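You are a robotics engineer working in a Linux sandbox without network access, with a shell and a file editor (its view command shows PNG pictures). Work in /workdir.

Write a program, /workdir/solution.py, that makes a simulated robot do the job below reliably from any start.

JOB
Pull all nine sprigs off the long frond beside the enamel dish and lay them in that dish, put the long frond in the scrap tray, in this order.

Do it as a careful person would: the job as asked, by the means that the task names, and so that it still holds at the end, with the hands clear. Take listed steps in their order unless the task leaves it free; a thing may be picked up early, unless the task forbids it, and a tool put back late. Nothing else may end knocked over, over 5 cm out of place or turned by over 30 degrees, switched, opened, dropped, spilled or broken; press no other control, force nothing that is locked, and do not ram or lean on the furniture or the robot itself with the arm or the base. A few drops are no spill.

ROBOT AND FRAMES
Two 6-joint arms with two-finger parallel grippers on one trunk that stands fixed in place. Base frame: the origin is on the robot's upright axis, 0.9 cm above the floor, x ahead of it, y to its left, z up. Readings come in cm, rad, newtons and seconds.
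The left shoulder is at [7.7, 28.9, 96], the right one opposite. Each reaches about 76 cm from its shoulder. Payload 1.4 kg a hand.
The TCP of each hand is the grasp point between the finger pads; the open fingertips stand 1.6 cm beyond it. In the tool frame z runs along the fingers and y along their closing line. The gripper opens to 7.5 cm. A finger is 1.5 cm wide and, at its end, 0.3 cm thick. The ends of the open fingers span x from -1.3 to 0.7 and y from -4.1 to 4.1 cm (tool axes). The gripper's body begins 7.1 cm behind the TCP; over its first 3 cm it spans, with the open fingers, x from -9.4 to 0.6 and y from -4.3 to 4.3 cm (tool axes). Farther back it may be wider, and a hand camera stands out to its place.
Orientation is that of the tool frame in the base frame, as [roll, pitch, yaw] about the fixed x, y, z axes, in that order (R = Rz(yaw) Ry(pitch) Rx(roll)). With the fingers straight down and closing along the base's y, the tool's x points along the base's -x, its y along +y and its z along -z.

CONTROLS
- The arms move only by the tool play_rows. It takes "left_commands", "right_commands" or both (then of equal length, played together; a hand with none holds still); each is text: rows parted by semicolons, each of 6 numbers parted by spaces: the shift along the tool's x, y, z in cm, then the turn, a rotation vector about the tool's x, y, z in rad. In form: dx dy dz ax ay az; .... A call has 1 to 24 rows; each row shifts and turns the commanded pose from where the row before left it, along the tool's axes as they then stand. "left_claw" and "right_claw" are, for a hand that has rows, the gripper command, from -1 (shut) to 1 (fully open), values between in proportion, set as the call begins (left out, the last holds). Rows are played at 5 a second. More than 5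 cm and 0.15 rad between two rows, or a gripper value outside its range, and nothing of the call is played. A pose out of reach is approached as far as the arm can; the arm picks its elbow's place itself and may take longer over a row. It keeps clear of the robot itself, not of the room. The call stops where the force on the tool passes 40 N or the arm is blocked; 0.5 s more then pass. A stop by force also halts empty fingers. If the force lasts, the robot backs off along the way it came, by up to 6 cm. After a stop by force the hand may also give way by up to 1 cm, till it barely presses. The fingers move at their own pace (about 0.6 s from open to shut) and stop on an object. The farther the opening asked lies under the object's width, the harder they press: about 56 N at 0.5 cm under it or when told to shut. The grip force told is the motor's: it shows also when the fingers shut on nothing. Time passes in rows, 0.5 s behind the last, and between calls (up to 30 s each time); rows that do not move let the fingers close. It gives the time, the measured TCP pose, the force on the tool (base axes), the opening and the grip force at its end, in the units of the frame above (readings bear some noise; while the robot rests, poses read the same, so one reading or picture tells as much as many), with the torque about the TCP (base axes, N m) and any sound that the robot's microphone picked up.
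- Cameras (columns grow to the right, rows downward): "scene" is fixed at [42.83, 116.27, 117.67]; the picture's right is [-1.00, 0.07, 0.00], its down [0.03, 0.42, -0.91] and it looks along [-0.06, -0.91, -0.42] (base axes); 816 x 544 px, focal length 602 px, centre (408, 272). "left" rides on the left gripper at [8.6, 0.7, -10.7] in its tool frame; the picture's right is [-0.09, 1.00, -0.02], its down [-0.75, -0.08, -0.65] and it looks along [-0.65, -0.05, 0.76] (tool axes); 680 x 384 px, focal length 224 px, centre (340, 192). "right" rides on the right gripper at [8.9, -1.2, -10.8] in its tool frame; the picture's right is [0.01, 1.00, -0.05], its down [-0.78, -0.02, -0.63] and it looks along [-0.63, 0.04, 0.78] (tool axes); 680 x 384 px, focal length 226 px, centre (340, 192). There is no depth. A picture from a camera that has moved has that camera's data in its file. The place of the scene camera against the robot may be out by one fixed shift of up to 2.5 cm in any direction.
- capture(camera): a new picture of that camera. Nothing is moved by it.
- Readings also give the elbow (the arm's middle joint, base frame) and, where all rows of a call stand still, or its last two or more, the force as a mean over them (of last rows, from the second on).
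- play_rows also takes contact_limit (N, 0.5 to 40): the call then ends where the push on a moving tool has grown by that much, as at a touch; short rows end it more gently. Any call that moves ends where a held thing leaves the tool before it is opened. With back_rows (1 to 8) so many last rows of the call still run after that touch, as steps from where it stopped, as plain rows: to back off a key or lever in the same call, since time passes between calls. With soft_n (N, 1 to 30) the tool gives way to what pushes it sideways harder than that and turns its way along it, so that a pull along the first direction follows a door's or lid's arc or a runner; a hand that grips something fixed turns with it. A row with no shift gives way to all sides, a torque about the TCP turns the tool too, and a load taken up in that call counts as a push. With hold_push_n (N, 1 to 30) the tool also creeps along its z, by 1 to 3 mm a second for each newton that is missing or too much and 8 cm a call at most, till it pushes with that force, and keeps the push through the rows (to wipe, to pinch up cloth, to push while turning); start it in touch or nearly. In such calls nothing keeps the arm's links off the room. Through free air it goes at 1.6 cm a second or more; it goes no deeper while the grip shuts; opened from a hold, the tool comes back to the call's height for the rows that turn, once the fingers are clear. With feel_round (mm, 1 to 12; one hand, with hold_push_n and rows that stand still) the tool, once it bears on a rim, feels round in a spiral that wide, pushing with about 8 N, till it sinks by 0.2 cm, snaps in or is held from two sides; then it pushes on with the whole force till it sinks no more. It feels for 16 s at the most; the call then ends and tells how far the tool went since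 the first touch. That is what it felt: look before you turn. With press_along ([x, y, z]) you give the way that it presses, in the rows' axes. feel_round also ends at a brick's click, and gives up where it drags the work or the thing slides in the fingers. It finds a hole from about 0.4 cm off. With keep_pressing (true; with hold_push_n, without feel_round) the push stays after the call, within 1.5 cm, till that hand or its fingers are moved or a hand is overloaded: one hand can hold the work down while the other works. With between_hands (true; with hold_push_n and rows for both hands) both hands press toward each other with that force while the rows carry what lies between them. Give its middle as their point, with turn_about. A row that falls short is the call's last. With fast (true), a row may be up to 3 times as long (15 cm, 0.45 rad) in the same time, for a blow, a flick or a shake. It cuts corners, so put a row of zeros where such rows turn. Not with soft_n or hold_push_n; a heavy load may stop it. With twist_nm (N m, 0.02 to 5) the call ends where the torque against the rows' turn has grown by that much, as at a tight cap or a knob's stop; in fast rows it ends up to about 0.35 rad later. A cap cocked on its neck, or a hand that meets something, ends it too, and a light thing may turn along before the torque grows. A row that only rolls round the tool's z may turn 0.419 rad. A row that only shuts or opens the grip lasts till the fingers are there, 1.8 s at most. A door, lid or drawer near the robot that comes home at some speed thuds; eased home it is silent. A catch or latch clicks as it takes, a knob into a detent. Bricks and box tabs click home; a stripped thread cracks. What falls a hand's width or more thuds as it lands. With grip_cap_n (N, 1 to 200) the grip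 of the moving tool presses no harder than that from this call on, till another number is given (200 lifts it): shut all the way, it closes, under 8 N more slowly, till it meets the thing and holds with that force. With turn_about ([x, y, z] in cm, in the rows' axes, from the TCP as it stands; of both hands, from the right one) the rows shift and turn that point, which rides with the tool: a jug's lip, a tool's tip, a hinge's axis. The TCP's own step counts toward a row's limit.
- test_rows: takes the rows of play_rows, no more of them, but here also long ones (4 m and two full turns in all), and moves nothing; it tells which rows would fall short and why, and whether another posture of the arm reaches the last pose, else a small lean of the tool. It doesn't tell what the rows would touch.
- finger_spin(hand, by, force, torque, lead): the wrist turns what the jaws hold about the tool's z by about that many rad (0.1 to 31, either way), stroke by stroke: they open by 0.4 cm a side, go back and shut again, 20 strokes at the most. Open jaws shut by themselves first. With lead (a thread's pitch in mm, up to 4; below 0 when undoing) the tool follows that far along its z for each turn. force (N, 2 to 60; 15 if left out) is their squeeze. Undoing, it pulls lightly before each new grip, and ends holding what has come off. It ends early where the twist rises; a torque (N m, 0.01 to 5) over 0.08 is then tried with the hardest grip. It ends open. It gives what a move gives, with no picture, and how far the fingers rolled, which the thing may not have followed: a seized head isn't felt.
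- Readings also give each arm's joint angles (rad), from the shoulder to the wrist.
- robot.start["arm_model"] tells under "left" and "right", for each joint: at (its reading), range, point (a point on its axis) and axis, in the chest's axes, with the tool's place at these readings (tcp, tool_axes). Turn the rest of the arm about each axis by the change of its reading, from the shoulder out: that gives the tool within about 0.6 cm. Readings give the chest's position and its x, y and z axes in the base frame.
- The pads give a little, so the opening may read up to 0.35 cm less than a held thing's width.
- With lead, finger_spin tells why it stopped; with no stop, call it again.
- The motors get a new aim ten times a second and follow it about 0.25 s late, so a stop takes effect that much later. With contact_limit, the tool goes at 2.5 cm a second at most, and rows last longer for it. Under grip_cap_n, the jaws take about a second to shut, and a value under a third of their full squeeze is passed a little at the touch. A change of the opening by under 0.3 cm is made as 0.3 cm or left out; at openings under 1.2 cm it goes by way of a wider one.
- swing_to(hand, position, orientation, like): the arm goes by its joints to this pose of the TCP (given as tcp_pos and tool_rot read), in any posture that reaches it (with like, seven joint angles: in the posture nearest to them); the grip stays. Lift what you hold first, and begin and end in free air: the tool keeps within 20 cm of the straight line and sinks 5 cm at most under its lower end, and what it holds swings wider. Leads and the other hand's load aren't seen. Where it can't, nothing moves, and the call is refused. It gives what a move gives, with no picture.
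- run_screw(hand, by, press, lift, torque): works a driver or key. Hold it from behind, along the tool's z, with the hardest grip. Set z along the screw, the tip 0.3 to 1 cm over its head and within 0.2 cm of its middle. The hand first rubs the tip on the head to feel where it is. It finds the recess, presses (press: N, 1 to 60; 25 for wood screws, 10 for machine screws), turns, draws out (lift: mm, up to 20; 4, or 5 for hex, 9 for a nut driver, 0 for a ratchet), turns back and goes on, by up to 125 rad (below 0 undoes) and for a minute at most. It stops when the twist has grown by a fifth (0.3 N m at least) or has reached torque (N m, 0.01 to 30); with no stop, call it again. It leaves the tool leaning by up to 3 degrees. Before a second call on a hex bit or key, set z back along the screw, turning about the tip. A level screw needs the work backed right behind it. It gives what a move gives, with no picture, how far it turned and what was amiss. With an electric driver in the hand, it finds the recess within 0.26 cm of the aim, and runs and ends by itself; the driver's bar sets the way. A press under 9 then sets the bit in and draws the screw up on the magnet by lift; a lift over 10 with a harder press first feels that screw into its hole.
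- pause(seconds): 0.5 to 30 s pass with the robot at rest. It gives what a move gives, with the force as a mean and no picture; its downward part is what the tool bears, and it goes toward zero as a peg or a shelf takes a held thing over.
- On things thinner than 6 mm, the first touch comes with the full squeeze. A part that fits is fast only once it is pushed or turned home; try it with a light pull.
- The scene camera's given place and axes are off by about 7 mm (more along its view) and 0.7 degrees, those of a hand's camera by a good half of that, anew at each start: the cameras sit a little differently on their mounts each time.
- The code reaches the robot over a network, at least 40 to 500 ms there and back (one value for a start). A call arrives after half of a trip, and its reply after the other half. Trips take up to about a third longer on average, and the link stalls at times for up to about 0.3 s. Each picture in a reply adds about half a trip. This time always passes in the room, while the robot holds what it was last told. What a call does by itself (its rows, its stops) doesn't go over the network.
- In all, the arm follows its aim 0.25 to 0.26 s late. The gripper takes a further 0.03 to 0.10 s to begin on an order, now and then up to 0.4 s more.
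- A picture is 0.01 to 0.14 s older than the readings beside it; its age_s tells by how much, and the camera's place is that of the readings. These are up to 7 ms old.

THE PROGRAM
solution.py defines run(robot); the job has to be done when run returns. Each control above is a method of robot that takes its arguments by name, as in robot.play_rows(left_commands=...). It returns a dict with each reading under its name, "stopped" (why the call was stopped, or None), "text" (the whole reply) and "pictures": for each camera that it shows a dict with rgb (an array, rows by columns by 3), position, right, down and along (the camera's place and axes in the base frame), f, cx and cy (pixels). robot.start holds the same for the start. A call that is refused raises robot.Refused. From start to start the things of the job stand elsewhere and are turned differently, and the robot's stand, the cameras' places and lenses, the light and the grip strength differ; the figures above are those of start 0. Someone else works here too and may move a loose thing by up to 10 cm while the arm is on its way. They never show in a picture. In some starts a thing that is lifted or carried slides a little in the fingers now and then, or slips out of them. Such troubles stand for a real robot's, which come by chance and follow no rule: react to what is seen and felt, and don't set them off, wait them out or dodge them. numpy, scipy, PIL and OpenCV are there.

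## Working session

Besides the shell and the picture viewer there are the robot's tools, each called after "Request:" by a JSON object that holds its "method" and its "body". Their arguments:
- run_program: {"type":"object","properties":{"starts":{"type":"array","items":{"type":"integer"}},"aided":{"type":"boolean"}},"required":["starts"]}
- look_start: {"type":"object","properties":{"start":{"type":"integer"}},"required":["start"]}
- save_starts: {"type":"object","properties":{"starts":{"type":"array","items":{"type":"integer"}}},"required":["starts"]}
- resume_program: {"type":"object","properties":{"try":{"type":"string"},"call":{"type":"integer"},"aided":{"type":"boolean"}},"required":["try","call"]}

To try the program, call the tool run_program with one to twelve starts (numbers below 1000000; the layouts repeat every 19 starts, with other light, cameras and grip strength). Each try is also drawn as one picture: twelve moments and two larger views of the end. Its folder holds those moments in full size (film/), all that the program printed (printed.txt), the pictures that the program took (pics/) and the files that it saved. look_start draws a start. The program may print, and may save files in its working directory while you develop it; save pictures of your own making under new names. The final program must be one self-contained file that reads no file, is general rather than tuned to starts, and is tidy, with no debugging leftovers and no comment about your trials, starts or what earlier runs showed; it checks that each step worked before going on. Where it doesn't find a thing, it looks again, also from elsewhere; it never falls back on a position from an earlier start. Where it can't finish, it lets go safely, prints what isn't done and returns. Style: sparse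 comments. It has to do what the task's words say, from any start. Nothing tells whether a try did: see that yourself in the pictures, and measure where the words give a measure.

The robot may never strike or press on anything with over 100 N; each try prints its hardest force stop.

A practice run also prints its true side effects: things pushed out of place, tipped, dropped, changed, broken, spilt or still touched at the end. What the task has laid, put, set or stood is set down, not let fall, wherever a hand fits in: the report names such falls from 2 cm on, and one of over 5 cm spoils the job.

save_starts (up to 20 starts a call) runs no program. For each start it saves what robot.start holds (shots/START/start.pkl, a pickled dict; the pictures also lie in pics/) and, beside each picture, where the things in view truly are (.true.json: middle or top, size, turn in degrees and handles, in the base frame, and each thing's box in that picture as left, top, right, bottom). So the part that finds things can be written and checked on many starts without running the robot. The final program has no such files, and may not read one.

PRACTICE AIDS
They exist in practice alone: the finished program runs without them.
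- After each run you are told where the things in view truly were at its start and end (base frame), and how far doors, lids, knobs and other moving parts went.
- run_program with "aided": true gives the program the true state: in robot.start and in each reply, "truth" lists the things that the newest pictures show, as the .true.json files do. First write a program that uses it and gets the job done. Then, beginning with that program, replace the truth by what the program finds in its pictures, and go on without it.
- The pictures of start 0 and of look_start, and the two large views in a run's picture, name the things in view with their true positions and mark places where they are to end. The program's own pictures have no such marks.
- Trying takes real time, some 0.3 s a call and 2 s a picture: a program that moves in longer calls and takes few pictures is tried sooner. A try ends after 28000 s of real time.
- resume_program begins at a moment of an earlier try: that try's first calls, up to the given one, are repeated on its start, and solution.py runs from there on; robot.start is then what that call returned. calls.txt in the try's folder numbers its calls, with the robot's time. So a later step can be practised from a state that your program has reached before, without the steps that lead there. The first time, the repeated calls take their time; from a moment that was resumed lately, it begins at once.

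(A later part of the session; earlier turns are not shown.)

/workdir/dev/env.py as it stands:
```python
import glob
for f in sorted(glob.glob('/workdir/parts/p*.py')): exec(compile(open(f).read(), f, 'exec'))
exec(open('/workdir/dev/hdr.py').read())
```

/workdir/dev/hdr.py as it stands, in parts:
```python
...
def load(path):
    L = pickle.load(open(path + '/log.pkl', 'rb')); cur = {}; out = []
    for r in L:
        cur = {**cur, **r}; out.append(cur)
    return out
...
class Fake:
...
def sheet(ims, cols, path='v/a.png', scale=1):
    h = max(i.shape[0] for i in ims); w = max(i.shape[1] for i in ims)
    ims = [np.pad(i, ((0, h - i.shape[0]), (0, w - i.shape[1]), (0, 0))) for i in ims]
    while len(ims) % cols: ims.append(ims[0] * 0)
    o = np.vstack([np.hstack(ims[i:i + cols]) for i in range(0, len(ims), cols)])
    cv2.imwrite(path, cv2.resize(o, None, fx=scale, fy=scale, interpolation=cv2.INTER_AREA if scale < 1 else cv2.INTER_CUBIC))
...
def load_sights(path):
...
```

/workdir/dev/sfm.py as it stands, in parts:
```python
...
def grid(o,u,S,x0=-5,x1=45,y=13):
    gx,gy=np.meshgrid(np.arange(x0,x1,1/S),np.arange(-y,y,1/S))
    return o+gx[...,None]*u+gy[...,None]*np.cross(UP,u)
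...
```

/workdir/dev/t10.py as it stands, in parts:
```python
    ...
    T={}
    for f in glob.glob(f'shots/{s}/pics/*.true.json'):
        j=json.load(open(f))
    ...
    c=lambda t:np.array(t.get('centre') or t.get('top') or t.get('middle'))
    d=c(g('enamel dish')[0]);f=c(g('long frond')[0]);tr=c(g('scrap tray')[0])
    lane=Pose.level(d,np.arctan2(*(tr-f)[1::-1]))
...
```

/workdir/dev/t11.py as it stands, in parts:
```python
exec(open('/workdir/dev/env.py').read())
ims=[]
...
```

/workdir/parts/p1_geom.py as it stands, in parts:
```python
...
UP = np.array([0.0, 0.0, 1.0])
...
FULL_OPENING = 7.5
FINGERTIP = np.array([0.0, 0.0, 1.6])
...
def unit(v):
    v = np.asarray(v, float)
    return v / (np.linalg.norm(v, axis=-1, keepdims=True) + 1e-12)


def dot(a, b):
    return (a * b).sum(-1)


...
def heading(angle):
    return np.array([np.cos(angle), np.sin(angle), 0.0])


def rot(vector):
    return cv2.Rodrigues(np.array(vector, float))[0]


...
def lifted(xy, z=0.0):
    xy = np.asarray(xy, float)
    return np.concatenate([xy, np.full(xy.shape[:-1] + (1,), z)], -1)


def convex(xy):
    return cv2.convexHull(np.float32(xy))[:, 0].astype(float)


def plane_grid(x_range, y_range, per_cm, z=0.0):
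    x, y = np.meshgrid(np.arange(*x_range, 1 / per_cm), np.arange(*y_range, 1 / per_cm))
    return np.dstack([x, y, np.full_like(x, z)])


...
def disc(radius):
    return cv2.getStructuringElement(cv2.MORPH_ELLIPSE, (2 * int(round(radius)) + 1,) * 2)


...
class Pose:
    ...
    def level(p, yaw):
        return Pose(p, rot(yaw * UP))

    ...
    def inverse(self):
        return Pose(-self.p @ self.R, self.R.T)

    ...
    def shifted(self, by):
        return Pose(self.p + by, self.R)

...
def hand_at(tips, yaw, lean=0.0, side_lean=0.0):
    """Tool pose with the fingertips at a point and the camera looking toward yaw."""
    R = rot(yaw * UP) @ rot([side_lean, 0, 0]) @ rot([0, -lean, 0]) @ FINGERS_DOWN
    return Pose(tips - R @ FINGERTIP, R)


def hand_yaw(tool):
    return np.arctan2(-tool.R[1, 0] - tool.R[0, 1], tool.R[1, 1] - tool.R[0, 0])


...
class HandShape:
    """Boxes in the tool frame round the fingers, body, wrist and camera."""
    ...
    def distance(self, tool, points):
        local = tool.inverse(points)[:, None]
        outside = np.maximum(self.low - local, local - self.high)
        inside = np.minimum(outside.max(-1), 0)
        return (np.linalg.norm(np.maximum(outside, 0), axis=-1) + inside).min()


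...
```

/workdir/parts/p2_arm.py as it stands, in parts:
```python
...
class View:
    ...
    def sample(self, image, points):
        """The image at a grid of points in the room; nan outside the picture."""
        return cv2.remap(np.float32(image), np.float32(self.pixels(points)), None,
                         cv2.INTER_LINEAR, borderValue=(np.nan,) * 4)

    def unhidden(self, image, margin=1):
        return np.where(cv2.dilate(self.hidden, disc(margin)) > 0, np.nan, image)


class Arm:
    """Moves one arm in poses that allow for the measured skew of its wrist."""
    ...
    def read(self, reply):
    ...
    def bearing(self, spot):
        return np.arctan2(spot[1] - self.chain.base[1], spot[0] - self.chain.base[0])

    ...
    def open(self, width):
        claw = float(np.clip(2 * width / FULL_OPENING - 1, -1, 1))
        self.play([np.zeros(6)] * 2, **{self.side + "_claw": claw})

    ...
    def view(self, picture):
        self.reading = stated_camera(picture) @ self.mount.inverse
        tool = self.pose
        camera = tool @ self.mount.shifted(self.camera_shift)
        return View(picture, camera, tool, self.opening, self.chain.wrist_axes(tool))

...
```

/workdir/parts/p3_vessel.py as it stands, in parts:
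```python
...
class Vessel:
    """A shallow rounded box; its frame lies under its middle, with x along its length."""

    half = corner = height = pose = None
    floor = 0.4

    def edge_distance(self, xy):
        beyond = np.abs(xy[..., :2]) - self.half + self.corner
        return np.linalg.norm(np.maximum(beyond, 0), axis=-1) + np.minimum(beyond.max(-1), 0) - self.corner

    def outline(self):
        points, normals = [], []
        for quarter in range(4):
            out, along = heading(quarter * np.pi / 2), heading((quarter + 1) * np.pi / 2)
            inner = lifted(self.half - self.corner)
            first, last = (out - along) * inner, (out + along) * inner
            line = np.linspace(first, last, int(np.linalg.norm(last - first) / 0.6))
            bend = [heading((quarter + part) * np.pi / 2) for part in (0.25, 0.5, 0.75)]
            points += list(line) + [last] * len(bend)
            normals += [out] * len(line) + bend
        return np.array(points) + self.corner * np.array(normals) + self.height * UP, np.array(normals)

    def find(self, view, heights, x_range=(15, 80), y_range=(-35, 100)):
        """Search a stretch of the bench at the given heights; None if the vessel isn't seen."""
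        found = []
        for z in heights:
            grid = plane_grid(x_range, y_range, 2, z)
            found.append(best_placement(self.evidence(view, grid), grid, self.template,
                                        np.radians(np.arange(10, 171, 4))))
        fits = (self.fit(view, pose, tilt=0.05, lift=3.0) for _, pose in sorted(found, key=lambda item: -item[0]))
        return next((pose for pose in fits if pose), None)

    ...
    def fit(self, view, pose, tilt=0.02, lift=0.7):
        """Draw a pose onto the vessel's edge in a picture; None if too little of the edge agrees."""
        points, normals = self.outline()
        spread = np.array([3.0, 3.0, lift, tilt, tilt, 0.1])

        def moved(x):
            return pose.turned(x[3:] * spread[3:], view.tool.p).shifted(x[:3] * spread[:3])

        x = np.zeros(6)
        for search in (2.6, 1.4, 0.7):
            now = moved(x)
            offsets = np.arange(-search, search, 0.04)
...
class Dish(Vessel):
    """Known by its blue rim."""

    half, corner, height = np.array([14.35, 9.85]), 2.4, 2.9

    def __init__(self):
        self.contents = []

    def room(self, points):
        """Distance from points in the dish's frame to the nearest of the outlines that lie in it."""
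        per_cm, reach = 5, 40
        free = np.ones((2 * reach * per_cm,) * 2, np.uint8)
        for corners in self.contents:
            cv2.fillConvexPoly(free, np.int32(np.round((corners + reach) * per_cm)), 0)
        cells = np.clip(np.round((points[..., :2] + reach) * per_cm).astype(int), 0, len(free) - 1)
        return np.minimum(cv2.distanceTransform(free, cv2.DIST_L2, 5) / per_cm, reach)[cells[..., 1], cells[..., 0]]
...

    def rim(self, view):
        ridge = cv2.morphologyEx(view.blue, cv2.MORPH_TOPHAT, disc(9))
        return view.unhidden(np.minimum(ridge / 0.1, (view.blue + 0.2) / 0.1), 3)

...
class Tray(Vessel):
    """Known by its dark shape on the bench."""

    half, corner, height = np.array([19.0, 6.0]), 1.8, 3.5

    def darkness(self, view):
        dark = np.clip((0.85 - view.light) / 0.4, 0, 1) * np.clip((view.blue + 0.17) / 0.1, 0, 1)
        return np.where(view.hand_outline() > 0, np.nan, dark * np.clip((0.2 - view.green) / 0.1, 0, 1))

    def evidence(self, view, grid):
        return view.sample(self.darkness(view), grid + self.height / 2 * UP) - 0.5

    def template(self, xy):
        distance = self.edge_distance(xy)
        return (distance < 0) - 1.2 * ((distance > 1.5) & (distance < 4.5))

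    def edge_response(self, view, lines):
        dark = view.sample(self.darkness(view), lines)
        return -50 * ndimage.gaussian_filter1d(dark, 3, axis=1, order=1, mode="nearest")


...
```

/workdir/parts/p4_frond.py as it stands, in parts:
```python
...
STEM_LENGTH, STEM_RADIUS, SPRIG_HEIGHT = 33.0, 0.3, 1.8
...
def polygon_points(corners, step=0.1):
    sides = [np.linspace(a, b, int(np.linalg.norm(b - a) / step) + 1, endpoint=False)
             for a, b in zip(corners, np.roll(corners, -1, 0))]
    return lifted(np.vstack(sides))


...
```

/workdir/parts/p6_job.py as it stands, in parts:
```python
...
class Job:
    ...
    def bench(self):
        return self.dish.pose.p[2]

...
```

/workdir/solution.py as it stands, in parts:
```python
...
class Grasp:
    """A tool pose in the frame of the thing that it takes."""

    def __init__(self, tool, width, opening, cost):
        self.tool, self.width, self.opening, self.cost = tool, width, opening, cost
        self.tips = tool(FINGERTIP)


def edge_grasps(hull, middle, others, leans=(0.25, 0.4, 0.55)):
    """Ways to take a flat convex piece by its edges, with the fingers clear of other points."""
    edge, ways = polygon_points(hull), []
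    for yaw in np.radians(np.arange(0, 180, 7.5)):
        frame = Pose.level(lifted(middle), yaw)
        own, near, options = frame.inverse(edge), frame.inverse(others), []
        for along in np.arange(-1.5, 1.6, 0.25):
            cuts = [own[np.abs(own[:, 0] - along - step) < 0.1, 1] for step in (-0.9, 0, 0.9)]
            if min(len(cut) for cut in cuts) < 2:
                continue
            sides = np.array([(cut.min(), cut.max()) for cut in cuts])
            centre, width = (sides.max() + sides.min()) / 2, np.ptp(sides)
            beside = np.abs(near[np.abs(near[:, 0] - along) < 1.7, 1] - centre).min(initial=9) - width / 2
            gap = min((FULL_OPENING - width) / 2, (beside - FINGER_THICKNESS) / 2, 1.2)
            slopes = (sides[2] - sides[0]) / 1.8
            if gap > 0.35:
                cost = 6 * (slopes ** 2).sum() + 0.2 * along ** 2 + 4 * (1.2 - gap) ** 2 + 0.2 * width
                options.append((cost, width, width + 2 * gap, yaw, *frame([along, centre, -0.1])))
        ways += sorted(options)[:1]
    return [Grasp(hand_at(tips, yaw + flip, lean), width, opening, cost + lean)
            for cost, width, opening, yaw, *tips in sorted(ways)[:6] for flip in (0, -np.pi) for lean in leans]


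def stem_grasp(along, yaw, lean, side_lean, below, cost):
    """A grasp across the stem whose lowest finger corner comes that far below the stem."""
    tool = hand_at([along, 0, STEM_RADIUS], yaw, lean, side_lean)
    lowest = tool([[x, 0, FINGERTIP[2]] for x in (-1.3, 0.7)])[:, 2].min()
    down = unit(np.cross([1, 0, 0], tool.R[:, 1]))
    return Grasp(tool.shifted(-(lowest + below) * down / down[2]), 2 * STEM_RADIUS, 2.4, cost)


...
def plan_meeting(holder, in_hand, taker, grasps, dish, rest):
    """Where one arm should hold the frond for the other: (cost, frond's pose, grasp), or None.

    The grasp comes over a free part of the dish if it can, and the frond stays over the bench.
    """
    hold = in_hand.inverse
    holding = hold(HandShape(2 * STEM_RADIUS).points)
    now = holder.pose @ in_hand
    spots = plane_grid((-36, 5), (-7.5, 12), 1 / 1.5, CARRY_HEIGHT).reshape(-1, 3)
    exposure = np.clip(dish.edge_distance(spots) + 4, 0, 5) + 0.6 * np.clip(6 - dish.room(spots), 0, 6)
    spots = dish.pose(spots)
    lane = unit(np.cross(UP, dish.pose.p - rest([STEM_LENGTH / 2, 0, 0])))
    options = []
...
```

```bash
cd /workdir && mkdir -p old/v1 && cp parts/* old/v1/ && cat > parts/p5_plan.py <<'E'
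# ---------------------------------------------------------------- planning

CARRY_HEIGHT = 4.6
FINGER_THICKNESS = 0.7


class Grasp:
    """A tool pose in the frame of the thing that it takes."""

    def __init__(self, tool, width, opening, cost):
        self.tool, self.width, self.opening, self.cost = tool, width, opening, cost
        self.tips = tool(FINGERTIP)


def edge_grasps(hull, middle, others, side_leans=(0,)):
    """Ways to take a flat convex piece by its edges, with the fingers clear of other points."""
    edge, ways = polygon_points(hull), []
    for yaw in np.radians(np.arange(0, 180, 7.5)):
        frame = Pose.level(lifted(middle), yaw)
        own, near, options = frame.inverse(edge), frame.inverse(others), []
        for along in np.arange(-1.5, 1.6, 0.25):
            cuts = [own[np.abs(own[:, 0] - along - step) < 0.1, 1] for step in (-0.9, 0, 0.9)]
            if min(len(cut) for cut in cuts) < 2:
                continue
            sides = np.array([(cut.min(), cut.max()) for cut in cuts])
            centre, width = (sides.max() + sides.min()) / 2, np.ptp(sides)
            beside = np.abs(near[np.abs(near[:, 0] - along) < 1.7, 1] - centre).min(initial=9) - width / 2
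            gap = min((FULL_OPENING - width) / 2, (beside - FINGER_THICKNESS) / 2, 1.2)
            slopes = (sides[2] - sides[0]) / 1.8
            if gap > 0.35:
                cost = 6 * (slopes ** 2).sum() + 0.2 * along ** 2 + 4 * (1.2 - gap) ** 2 + 0.2 * width
                options.append((cost, width, width + 2 * gap, yaw, *frame([along, centre, -0.35])))
        ways += sorted(options)[:1]
    return [Grasp(hand_at(tips, yaw + flip, lean, side_lean), width, opening, cost + lean + 20 * side_lean ** 2)
            for cost, width, opening, yaw, *tips in sorted(ways)[:5]
            for flip, lean, side_lean in itertools.product((0, -np.pi), (0.25, 0.4, 0.55), side_leans)]


def stem_grasp(along, yaw, lean, side_lean, below, cost):
    """A grasp across the stem whose lowest finger corner comes that far below the stem."""
    tool = hand_at([along, 0, STEM_RADIUS], yaw, lean, side_lean)
    lowest = tool([[x, 0, FINGERTIP[2]] for x in (-1.3, 0.7)])[:, 2].min()
    down = unit(np.cross([1, 0, 0], tool.R[:, 1]))
    return Grasp(tool.shifted(-(lowest + below) * down / down[2]), 2 * STEM_RADIUS, 2.4, cost)


class Site:
    """The dish and the tray on a free strip of bench, which has tall things along its far side."""

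    def __init__(self):
        self.dish, self.tray, self.strip = Dish(), Tray(), None

    def is_clear(self, tool, opening):
        shape = HandShape(opening)
        along, aside, up = self.strip.inverse(tool(shape.points)).T
        behind = (along > -25) & (aside < -np.interp(up, (4, 9), (14, 11))) & (up < 16)
        rims = np.vstack([vessel.pose(vessel.edge) for vessel in (self.dish, self.tray)])
        return up.min() > 0.3 and not behind.any() and shape.distance(tool, rims) > 0.4

    def plan_meeting(self, holder, in_hand, taker, grasps, outline):
        """Where one arm should hold the frond for the other: (cost, frond's pose, grasp), or None.

        A sprig comes over a free part of the dish if it can, the stem over bare bench.
        """
        hold, dish = in_hand.inverse, self.dish
        holding = hold(HandShape(2 * STEM_RADIUS).points)
        corners = lifted(convex(outline[:, :2]))
        local = plane_grid((-39, 2), (-9, 12.1), 1 / 1.5, CARRY_HEIGHT).reshape(-1, 3)
        spots, outside = dish.pose(local), dish.edge_distance(local)

        def crowding(grasp):
            shape = HandShape(grasp.opening)
            apart = min(shape.distance(grasp.tool.shifted(rise * UP), holding) for rise in (0, 4))
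            return grasp.cost + 1.5 * max(3 - apart, 0) ** 2 if apart > 1 else np.inf

        best = (np.inf, None, None)
        for least, grasp in sorted(((crowding(grasp), grasp) for grasp in grasps), key=lambda item: item[0]):
            options = []
            for yaw in self.strip.yaw + np.radians(np.arange(-54, 55, 6)) if least < best[0] else ():
                R = rot(yaw * UP)
                butts = spots - R @ (grasp.tips * [1, 1, 0])
                slack = np.minimum(holder.chain.slack(butts + R @ hold.p, R @ hold.R),
                                   taker.chain.slack(butts + R @ grasp.tool.p, R @ grasp.tool.R))
                farthest = self.strip.inverse(butts[:, None] + corners @ R.T)[..., 1].min(1)
                astray = self.strip.inverse(butts + R @ [STEM_LENGTH / 3, 0, 0])[:, 1]
                backdrop = local + 3 * heading(yaw + hand_yaw(grasp.tool) - dish.pose.yaw)
                exposure = np.clip(outside + 4, 0, 4) if grasp.width > 1 else 0.3 * np.clip(4 - outside, 0, 20)
                cost = (least + exposure + 1.3 * np.clip(5 - dish.room(backdrop), 0, 5) + 0.03 * astray ** 2
                        + 8 * np.maximum(0.3 - slack, 0) + 0.03 * np.abs(local[:, 0] + 10)
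                        + np.where((slack > 0.12) & (farthest > -13), 0, np.inf))
                options += [(cost[i], Pose(butts[i], R)) for i in np.argsort(cost)[:8] if cost[i] < best[0]]
            for cost, pose in sorted(options, key=lambda option: option[0]):
                if self.is_clear(pose @ grasp.tool, grasp.opening) and self.is_clear(pose @ hold, 1.0):
                    best = (cost, pose, grasp)
                    break
        return best if best[1] else None

    def plan_laying(self, arm, grasp, hull):
        """Tool pose in the dish's frame for a held sprig: on free floor, filling the dish from its far end."""
        dish, centre, edge = self.dish, lifted(hull.mean(0)), polygon_points(hull, 1.0)
        fingers = grasp.tool([[x, y * (grasp.width / 2 + 0.3), 1.6] for x in (-1.3, 0.7) for y in (-1, 1)])
        footprint = np.vstack([edge, (edge[::3] + centre) / 2, fingers]) - centre
        spots = plane_grid((-10.2, 10.3), (-6, 6.1), 1 / 0.6).reshape(-1, 3)
        outward = heading(arm.bearing(dish.pose.p) - dish.pose.yaw - np.pi / 2)
        options = []
        for yaw in np.radians(np.arange(0, 360, 10)):
            points = spots[:, None] + footprint @ rot(yaw * UP).T
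            inside = dish.edge_distance(points).max(1) < -1.8
            overlap = np.clip(1 - dish.room(points) / 0.5, 0, 1).mean(1)
            packing = -spots[:, 0] - 0.5 * points[..., 0].min(1) - 0.25 * np.abs(spots[:, 1]) + 120 * overlap
            for tilt in (0, 0.1, 0.2):
                R = rot(tilt * outward) @ rot(yaw * UP)
                height = dish.floor + np.maximum(0.15 - (footprint @ R[2]).min(), np.minimum(6 * overlap, 1.5))
                places = spots + R @ (grasp.tool.p - centre) + height[:, None] * UP
                slack = arm.chain.slack(dish.pose(places), dish.pose.R @ R @ grasp.tool.R)
                cost = packing + 12 * tilt + np.where(inside & (slack > 0.1), 0, np.inf)
                options += [(cost[i], Pose(places[i], R @ grasp.tool.R))
                            for i in np.argsort(cost)[:20] if cost[i] < np.inf]
        tools = (tool for _, tool in sorted(options, key=lambda option: option[0]))
        return next((tool for tool in tools if self.is_clear(dish.pose @ tool, grasp.width + 0.5)), None)

    def plan_scrapping(self, arm, hold):
        """Tool pose in the tray's frame that lays a stem, held in that way, along the tray's middle."""
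        middle = np.array([STEM_LENGTH / 2, 0, STEM_RADIUS])
        for roll, yaw in itertools.product(sorted(np.arange(-0.8, 0.81, 0.1), key=abs), (0, np.pi)):
            R = rot(yaw * UP) @ rot([roll - np.arctan(hold.R[2, 1] / hold.R[1, 1]), 0, 0])
            tool = Pose((self.tray.floor + STEM_RADIUS) * UP - R @ middle, R) @ hold
            tool = tool.shifted(max(self.tray.floor + 0.3 - tool(FINGERTIP)[2], 0) * UP)
            if arm.slack(self.tray.pose @ tool) > 0.12 and self.is_clear(self.tray.pose @ tool, 1.0):
                return tool
        return None


def butt_grasps():
    """Holds on a lying frond that keep the hand and its camera as far from the sprigs as they can."""
    return [stem_grasp(along, -np.pi, lean, side_lean, 0, lean + 2 * abs(side_lean) + 20 * side_lean ** 2 + 0.3 * along)
            for along in (2.1, 3.0) for lean in np.arange(-0.55, 0.61, 0.05)
            for side_lean in np.arange(-0.28, 0.29, 0.04)]


def air_grasps(places, leans):
    return [stem_grasp(along, -np.pi, lean, side_lean, 1.0, 0.3 * i + 0.5 * j + 2 * abs(side_lean))
            for i, along in enumerate(places) for j, lean in enumerate(leans) for side_lean in (0, 0.2, 0.4)]
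E
python3 - <<'E'
import re
p='/workdir/parts/p3_vessel.py';s=open(p).read()
a=s.index('    def outline(self):');b=s.index('    def find(self, view')
s=s[:a]+'''    def silhouette(self, camera):
        return self.edge

'''+s[b:]
s=s.replace('''    half = corner = height = pose = None
    floor = 0.4

''','''    floor = 0.4

    def __init__(self, half, corner, height):
        self.half, self.corner, self.height, self.pose = np.array(half), corner, height, None
        points, normals, inner = [], [], lifted(self.half - corner)
        for quarter in range(4):
            out, along = heading(quarter * np.pi / 2), heading((quarter + 1) * np.pi / 2)
            first, last = (out - along) * inner, (out + along) * inner
            line = np.linspace(first, last, int(np.linalg.norm(last - first) / 0.6))
            bend = [heading((quarter + part) * np.pi / 2) for part in (0.25, 0.5, 0.75)]
            points += list(line) + [last] * len(bend)
            normals += [out] * len(line) + bend
        self.normals = np.array(normals)
        self.edge = np.array(points) + corner * self.normals + height * UP

''')
s=s.replace("        points, normals = self.outline()\n","        points, normals = self.silhouette(pose.inverse(view.camera.p)), self.normals\n")
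a=s.index('    half, corner, height = np.array([14.35');b=s.index('    def rim(self, view)')
s=s[:a]+'''    PER_CM, REACH = 5, 24

    def __init__(self):
        super().__init__((14.35, 9.85), 2.4, 2.9)
        self.grid = plane_grid(*[(-self.REACH, self.REACH)] * 2, self.PER_CM, self.floor + SPRIG_HEIGHT / 2)
        self.leafy = np.zeros(self.grid.shape[:2], bool)
        self.free = np.full(self.leafy.shape, 99.0)

    def take_stock(self, view):
        """Note where leaves lie in the dish."""
        leaf = view.sample(view.unhidden(view.leaf), self.pose(self.grid))
        self.leafy = np.where(np.isnan(leaf), self.leafy, leaf > 0.55) & (self.edge_distance(self.grid) < -0.8)
        covered = cv2.morphologyEx(np.uint8(self.leafy), cv2.MORPH_OPEN, disc(1))
        covered = cv2.morphologyEx(covered, cv2.MORPH_CLOSE, disc(4))
        self.free = np.minimum(cv2.distanceTransform(1 - covered, cv2.DIST_L2, 5) / self.PER_CM, 99)

    def room(self, points):
        """Distance from points in the dish's frame to the nearest leaf that lies in it."""
        cells = np.round((points[..., :2] + self.REACH) * self.PER_CM)
        cells = np.clip(cells, 0, len(self.free) - 1).astype(int)
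        return self.free[cells[..., 1], cells[..., 0]]

    def mark_clutter(self, view):
        rays = view.rays(np.dstack(np.indices(view.leaf.shape)[::-1])) @ self.pose.R
        camera = self.pose.inverse(view.camera.p)
        slopes = rays[..., :2] / np.maximum(-rays[..., 2:], 0.2)
        room = self.room(camera[:2] + slopes * (camera[2] - self.grid[0, 0, 2]))
        view.clutter = room < 0.6 + 0.7 * np.linalg.norm(slopes, axis=-1)

'''+s[b:]
s=s.replace('''    half, corner, height = np.array([19.0, 6.0]), 1.8, 3.5

''','''    def __init__(self):
        super().__init__((19.0, 6.0), 1.8, 3.5)

    def silhouette(self, camera):
        """The rim, or the foot where the camera sees the outside of the wall."""
        foot = lifted((self.edge - 0.6 * self.normals)[:, :2])
        outside = dot(camera - self.edge, self.height * self.normals - 0.6 * UP) > 0
        return np.where(outside[:, None], foot, self.edge)

''')
open(p,'w').write(s)
E
cat > dev/t12.py <<'E'
exec(open('/workdir/dev/env.py').read())
L,F,S,views=load_sights('runs/011_start7')
def layout(s,rng=None):
    start=pickle.load(open(f'shots/{s}/start.pkl','rb'));start.setdefault('text','')
    T={}
    for f in glob.glob(f'shots/{s}/pics/*.true.json'):
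        j=json.load(open(f))
        for t in (j if isinstance(j,list) else j.get('things',j)): T[t['name']]=t
    c=lambda t:np.array(t.get('centre') or t.get('top'))
    z=c(T['enamel dish'])[2]-1.5;P=lambda n:Pose.level(np.r_[c(T[n])[:2],z],np.radians(T[n]['yaw']))
    site=Site();site.dish.pose=P('enamel dish');site.tray.pose=P('scrap tray');fr=P('long frond')
    site.strip=Pose.level(site.dish.pose.p,np.arctan2(*(site.tray.pose.p-fr.p)[1::-1]))
    return Arm(Fake(start),'left'),Arm(Fake(start),'right'),site,fr@Pose([-16.5,0,0])
if sys.argv[0].endswith('t12.py'):
  ims=[]
  for s in map(int,sys.argv[1:]):
    l,r,site,fr=layout(s);t0=time.time();D=site.dish
    g=min([g for g in butt_grasps() if r.slack(fr@g.tool)>.04],key=lambda g:g.cost)
    o=[f"{s} hold {g.tips[0]:.1f} {g.tool.R[:,2]}"];hold=g.tool;im=np.zeros((240,240,3),np.uint8)
    for i in range(8,-1,-1):
        att=list(range(i+1));G=edge_grasps(F.hulls[i],F.leaves[i].mean(0)[:2],F.outline(att[:-1]),(0,-.15,.15,-.3,.3))
        p=site.plan_meeting(r,hold.inverse,l,G,F.outline(att))
        if i<4 and (p is None or p[0]>12):
            o.append(f"REGRIP({p and round(p[0],1)})")
            a=site.plan_meeting(r,hold.inverse,l,air_grasps([F.outline(att)[165:,0].max()+5],(.3,.5)),F.outline(att))
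            b=a and site.plan_meeting(l,a[2].tool.inverse,r,air_grasps([2.1],(-.75,-.6)),F.outline(att))
            o.append(f"{a and round(a[0],1)} {b and round(b[0],1)}")
            if b: hold=b[2].tool
            p=site.plan_meeting(r,hold.inverse,l,G,F.outline(att))
        if p is None: o.append(f"{i} NONE");break
        gr=p[2];ap=min(HandShape(gr.opening).distance(gr.tool.shifted(k*UP),hold(HandShape(.6).points)) for k in (0,4))
        o.append(f"{i}:{p[0]:.1f}"+(f" at{D.pose.inverse(p[1](gr.tips))[:2].round()} fy{np.degrees(p[1].yaw):.0f} y{np.degrees(hand_yaw(gr.tool)):.0f} s{gr.tool.R[2,1]:.2f} ap{ap:.1f}" if i<2 else ''))
        t=site.plan_laying(l,gr,F.hulls[i])
        if t is None: o.append('NOLAY');continue
        pl=t@gr.tool.inverse;c=np.round((pl(F.leaves[i])[:,:2]+24)*5).astype(int)
        D.leafy[c[:,1],c[:,0]]=1;D.free=cv2.distanceTransform(1-cv2.morphologyEx(np.uint8(D.leafy),cv2.MORPH_CLOSE,disc(4)),cv2.DIST_L2,5)/5
        im[c[:,1],c[:,0]]=(0,150,0);cv2.polylines(im,[np.int32((pl(lifted(F.hulls[i]))[:,:2]+24)*5)],True,(255,255,255) if i>1 else (0,0,255))
    cv2.polylines(im,[np.int32((D.edge[:,:2]+24)*5)],True,(255,0,0));ims.append(im[60:180,40:200])
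    a=site.plan_meeting(r,hold.inverse,l,[g for g in air_grasps((16.5,19),(.3,.15,.45)) if site.plan_scrapping(l,g.tool)],F.outline([]))
    o.append(f"stem {a and (round(a[0],1),D.pose.inverse(a[1](a[2].tips))[:2].round(),site.plan_scrapping(l,a[2].tool).R[:,2])} {time.time()-t0:.0f}s".replace('np.float64','').replace('array',''))
    print(*o,sep=' | ',flush=True)
  sheet(ims,5,scale=2)
E
python3 dev/t12.py 7 0 4 11 6 13 15 16 18 5
```

```text
7 hold 2.1 [ 0.52  0.   -0.85] | 8:1.4 | 7:2.8 | 6:3.0 | 5:1.4 | 4:1.9 | 3:1.4 | 2:2.4 | 1:7.7 at[-10.   6.] fy99 y-88 s-0.30 ap1.6 | 0:9.1 at[-10.   2.] fy117 y128 s0.00 ap1.0 | stem ((0.3), ([-20.,   5.]), ([ 0.3 ,  0.  , -0.96])) 4s
0 hold 2.1 [-0.3  -0.04 -0.95] | 8:1.4 | 7:2.8 | 6:3.0 | 5:1.8 | 4:2.2 | REGRIP(None) | 0.8 0.3 | 3:1.3 | 2:2.6 | 1:3.1 at[-9.  4.] fy95 y-95 s-0.15 ap2.4 | 0:3.8 at[-10.  -6.] fy95 y-80 s-0.15 ap2.3 | stem ((1.2), ([-18.,   0.]), ([ 0.3 ,  0.  , -0.96])) 4s
4 hold 2.1 [-0.52 -0.03 -0.85] | 8:1.6 | 7:3.0 | 6:3.4 | 5:4.4 | 4:2.9 | REGRIP(None) | 1.7 0.3 | 3:1.5 | 2:3.6 | 1:3.1 at[-9.  3.] fy85 y-95 s-0.15 ap2.4 | 0:5.6 at[-10.   2.] fy85 y-80 s-0.15 ap2.3 | stem ((3.0), ([-14.,   2.]), ([ 0.3 ,  0.  , -0.96])) 6s
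11 hold 2.1 [-0.39 -0.04 -0.92] | 8:2.1 | 7:5.6 | 6:3.5 | 5:6.9 | 4:6.4 | REGRIP(None) | 0.9 0.6 | 3:2.6 | 2:3.2 | 1:7.5 at[-25.   4.] fy97 y-95 s-0.15 ap2.4 | 0:7.0 at[-24.   0.] fy103 y-81 s-0.15 ap3.1 | stem ((0.3), ([-20.,   1.]), ([ 0.3 , -0.37, -0.88])) 14s
6 hold 2.1 [ 0.3   0.   -0.96] | 8:1.4 | 7:2.8 | 6:3.0 | 5:1.4 | 4:1.9 | 3:2.1 | 2:2.7 | REGRIP(None) | 0.8 0.3 | 1:3.1 at[-9.  4.] fy109 y-95 s-0.15 ap2.4 | 0:2.9 at[-9. -1.] fy127 y128 s0.00 ap2.5 | stem ((0.3), ([-20.,   2.]), ([ 0.3 , -0.1 , -0.95])) 4s
13 hold 2.1 [ 0.52  0.   -0.85] | 8:1.4 | 7:2.8 | 6:3.0 | 5:1.4 | 4:1.9 | 3:1.3 | 2:2.2 | 1:8.5 at[-10.   6.] fy116 y-88 s-0.30 ap1.6 | 0:8.8 at[-10.  -0.] fy122 y128 s0.00 ap1.0 | stem ((0.3), ([-20.,   1.]), ([ 0.3 ,  0.  , -0.96])) 3s
15 hold 2.1 [ 0.1  0.  -1. ] | 8:1.4 | 7:2.8 | 6:3.0 | 5:1.4 | 4:1.9 | 3:4.6 | 2:5.2 | REGRIP(None) | 4.6 0.3 | 1:3.3 at[-10.   1.] fy100 y-95 s-0.15 ap2.4 | 0:3.6 at[-10.  -0.] fy124 y128 s0.00 ap2.5 | stem ((0.3), ([-19.,   0.]), ([ 0.3 ,  0.  , -0.96])) 3s
16 hold 2.1 [ 0.52  0.   -0.85] | 8:1.4 | 7:2.8 | 6:3.0 | 5:1.4 | 4:1.9 | 3:1.3 | 2:2.2 | 1:7.6 at[-10.   4.] fy114 y-88 s-0.30 ap1.6 | 0:8.3 at[-10.  -6.] fy108 y-80 s-0.30 ap1.8 | stem ((0.3), ([-20.,  -3.]), ([ 0.3 ,  0.  , -0.96])) 4s
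18 hold 2.1 [-0.2  -0.   -0.98] | 8:1.4 | 7:2.8 | 6:3.0 | 5:1.4 | 4:2.4 | REGRIP(None) | 0.4 0.3 | 3:1.3 | 2:2.6 | 1:3.1 at[-9.  5.] fy96 y-95 s-0.15 ap2.4 | 0:3.8 at[-10.  -6.] fy90 y-80 s-0.15 ap2.3 | stem ((1.1), ([-18.,  -1.]), ([ 0.3 ,  0.  , -0.96])) 4s
5 hold 2.1 [ 0.52  0.   -0.85] | 8:1.4 | 7:2.8 | 6:3.0 | 5:1.4 | 4:1.9 | 3:1.5 | 2:2.2 | 1:7.8 at[-10.   6.] fy99 y-88 s-0.30 ap1.6 | 0:9.0 at[-12.   5.] fy99 y-80 s-0.30 ap1.8 | stem ((0.4), ([-18.,   8.]), ([ 0.3 , -0.1 , -0.95])) 3s
```

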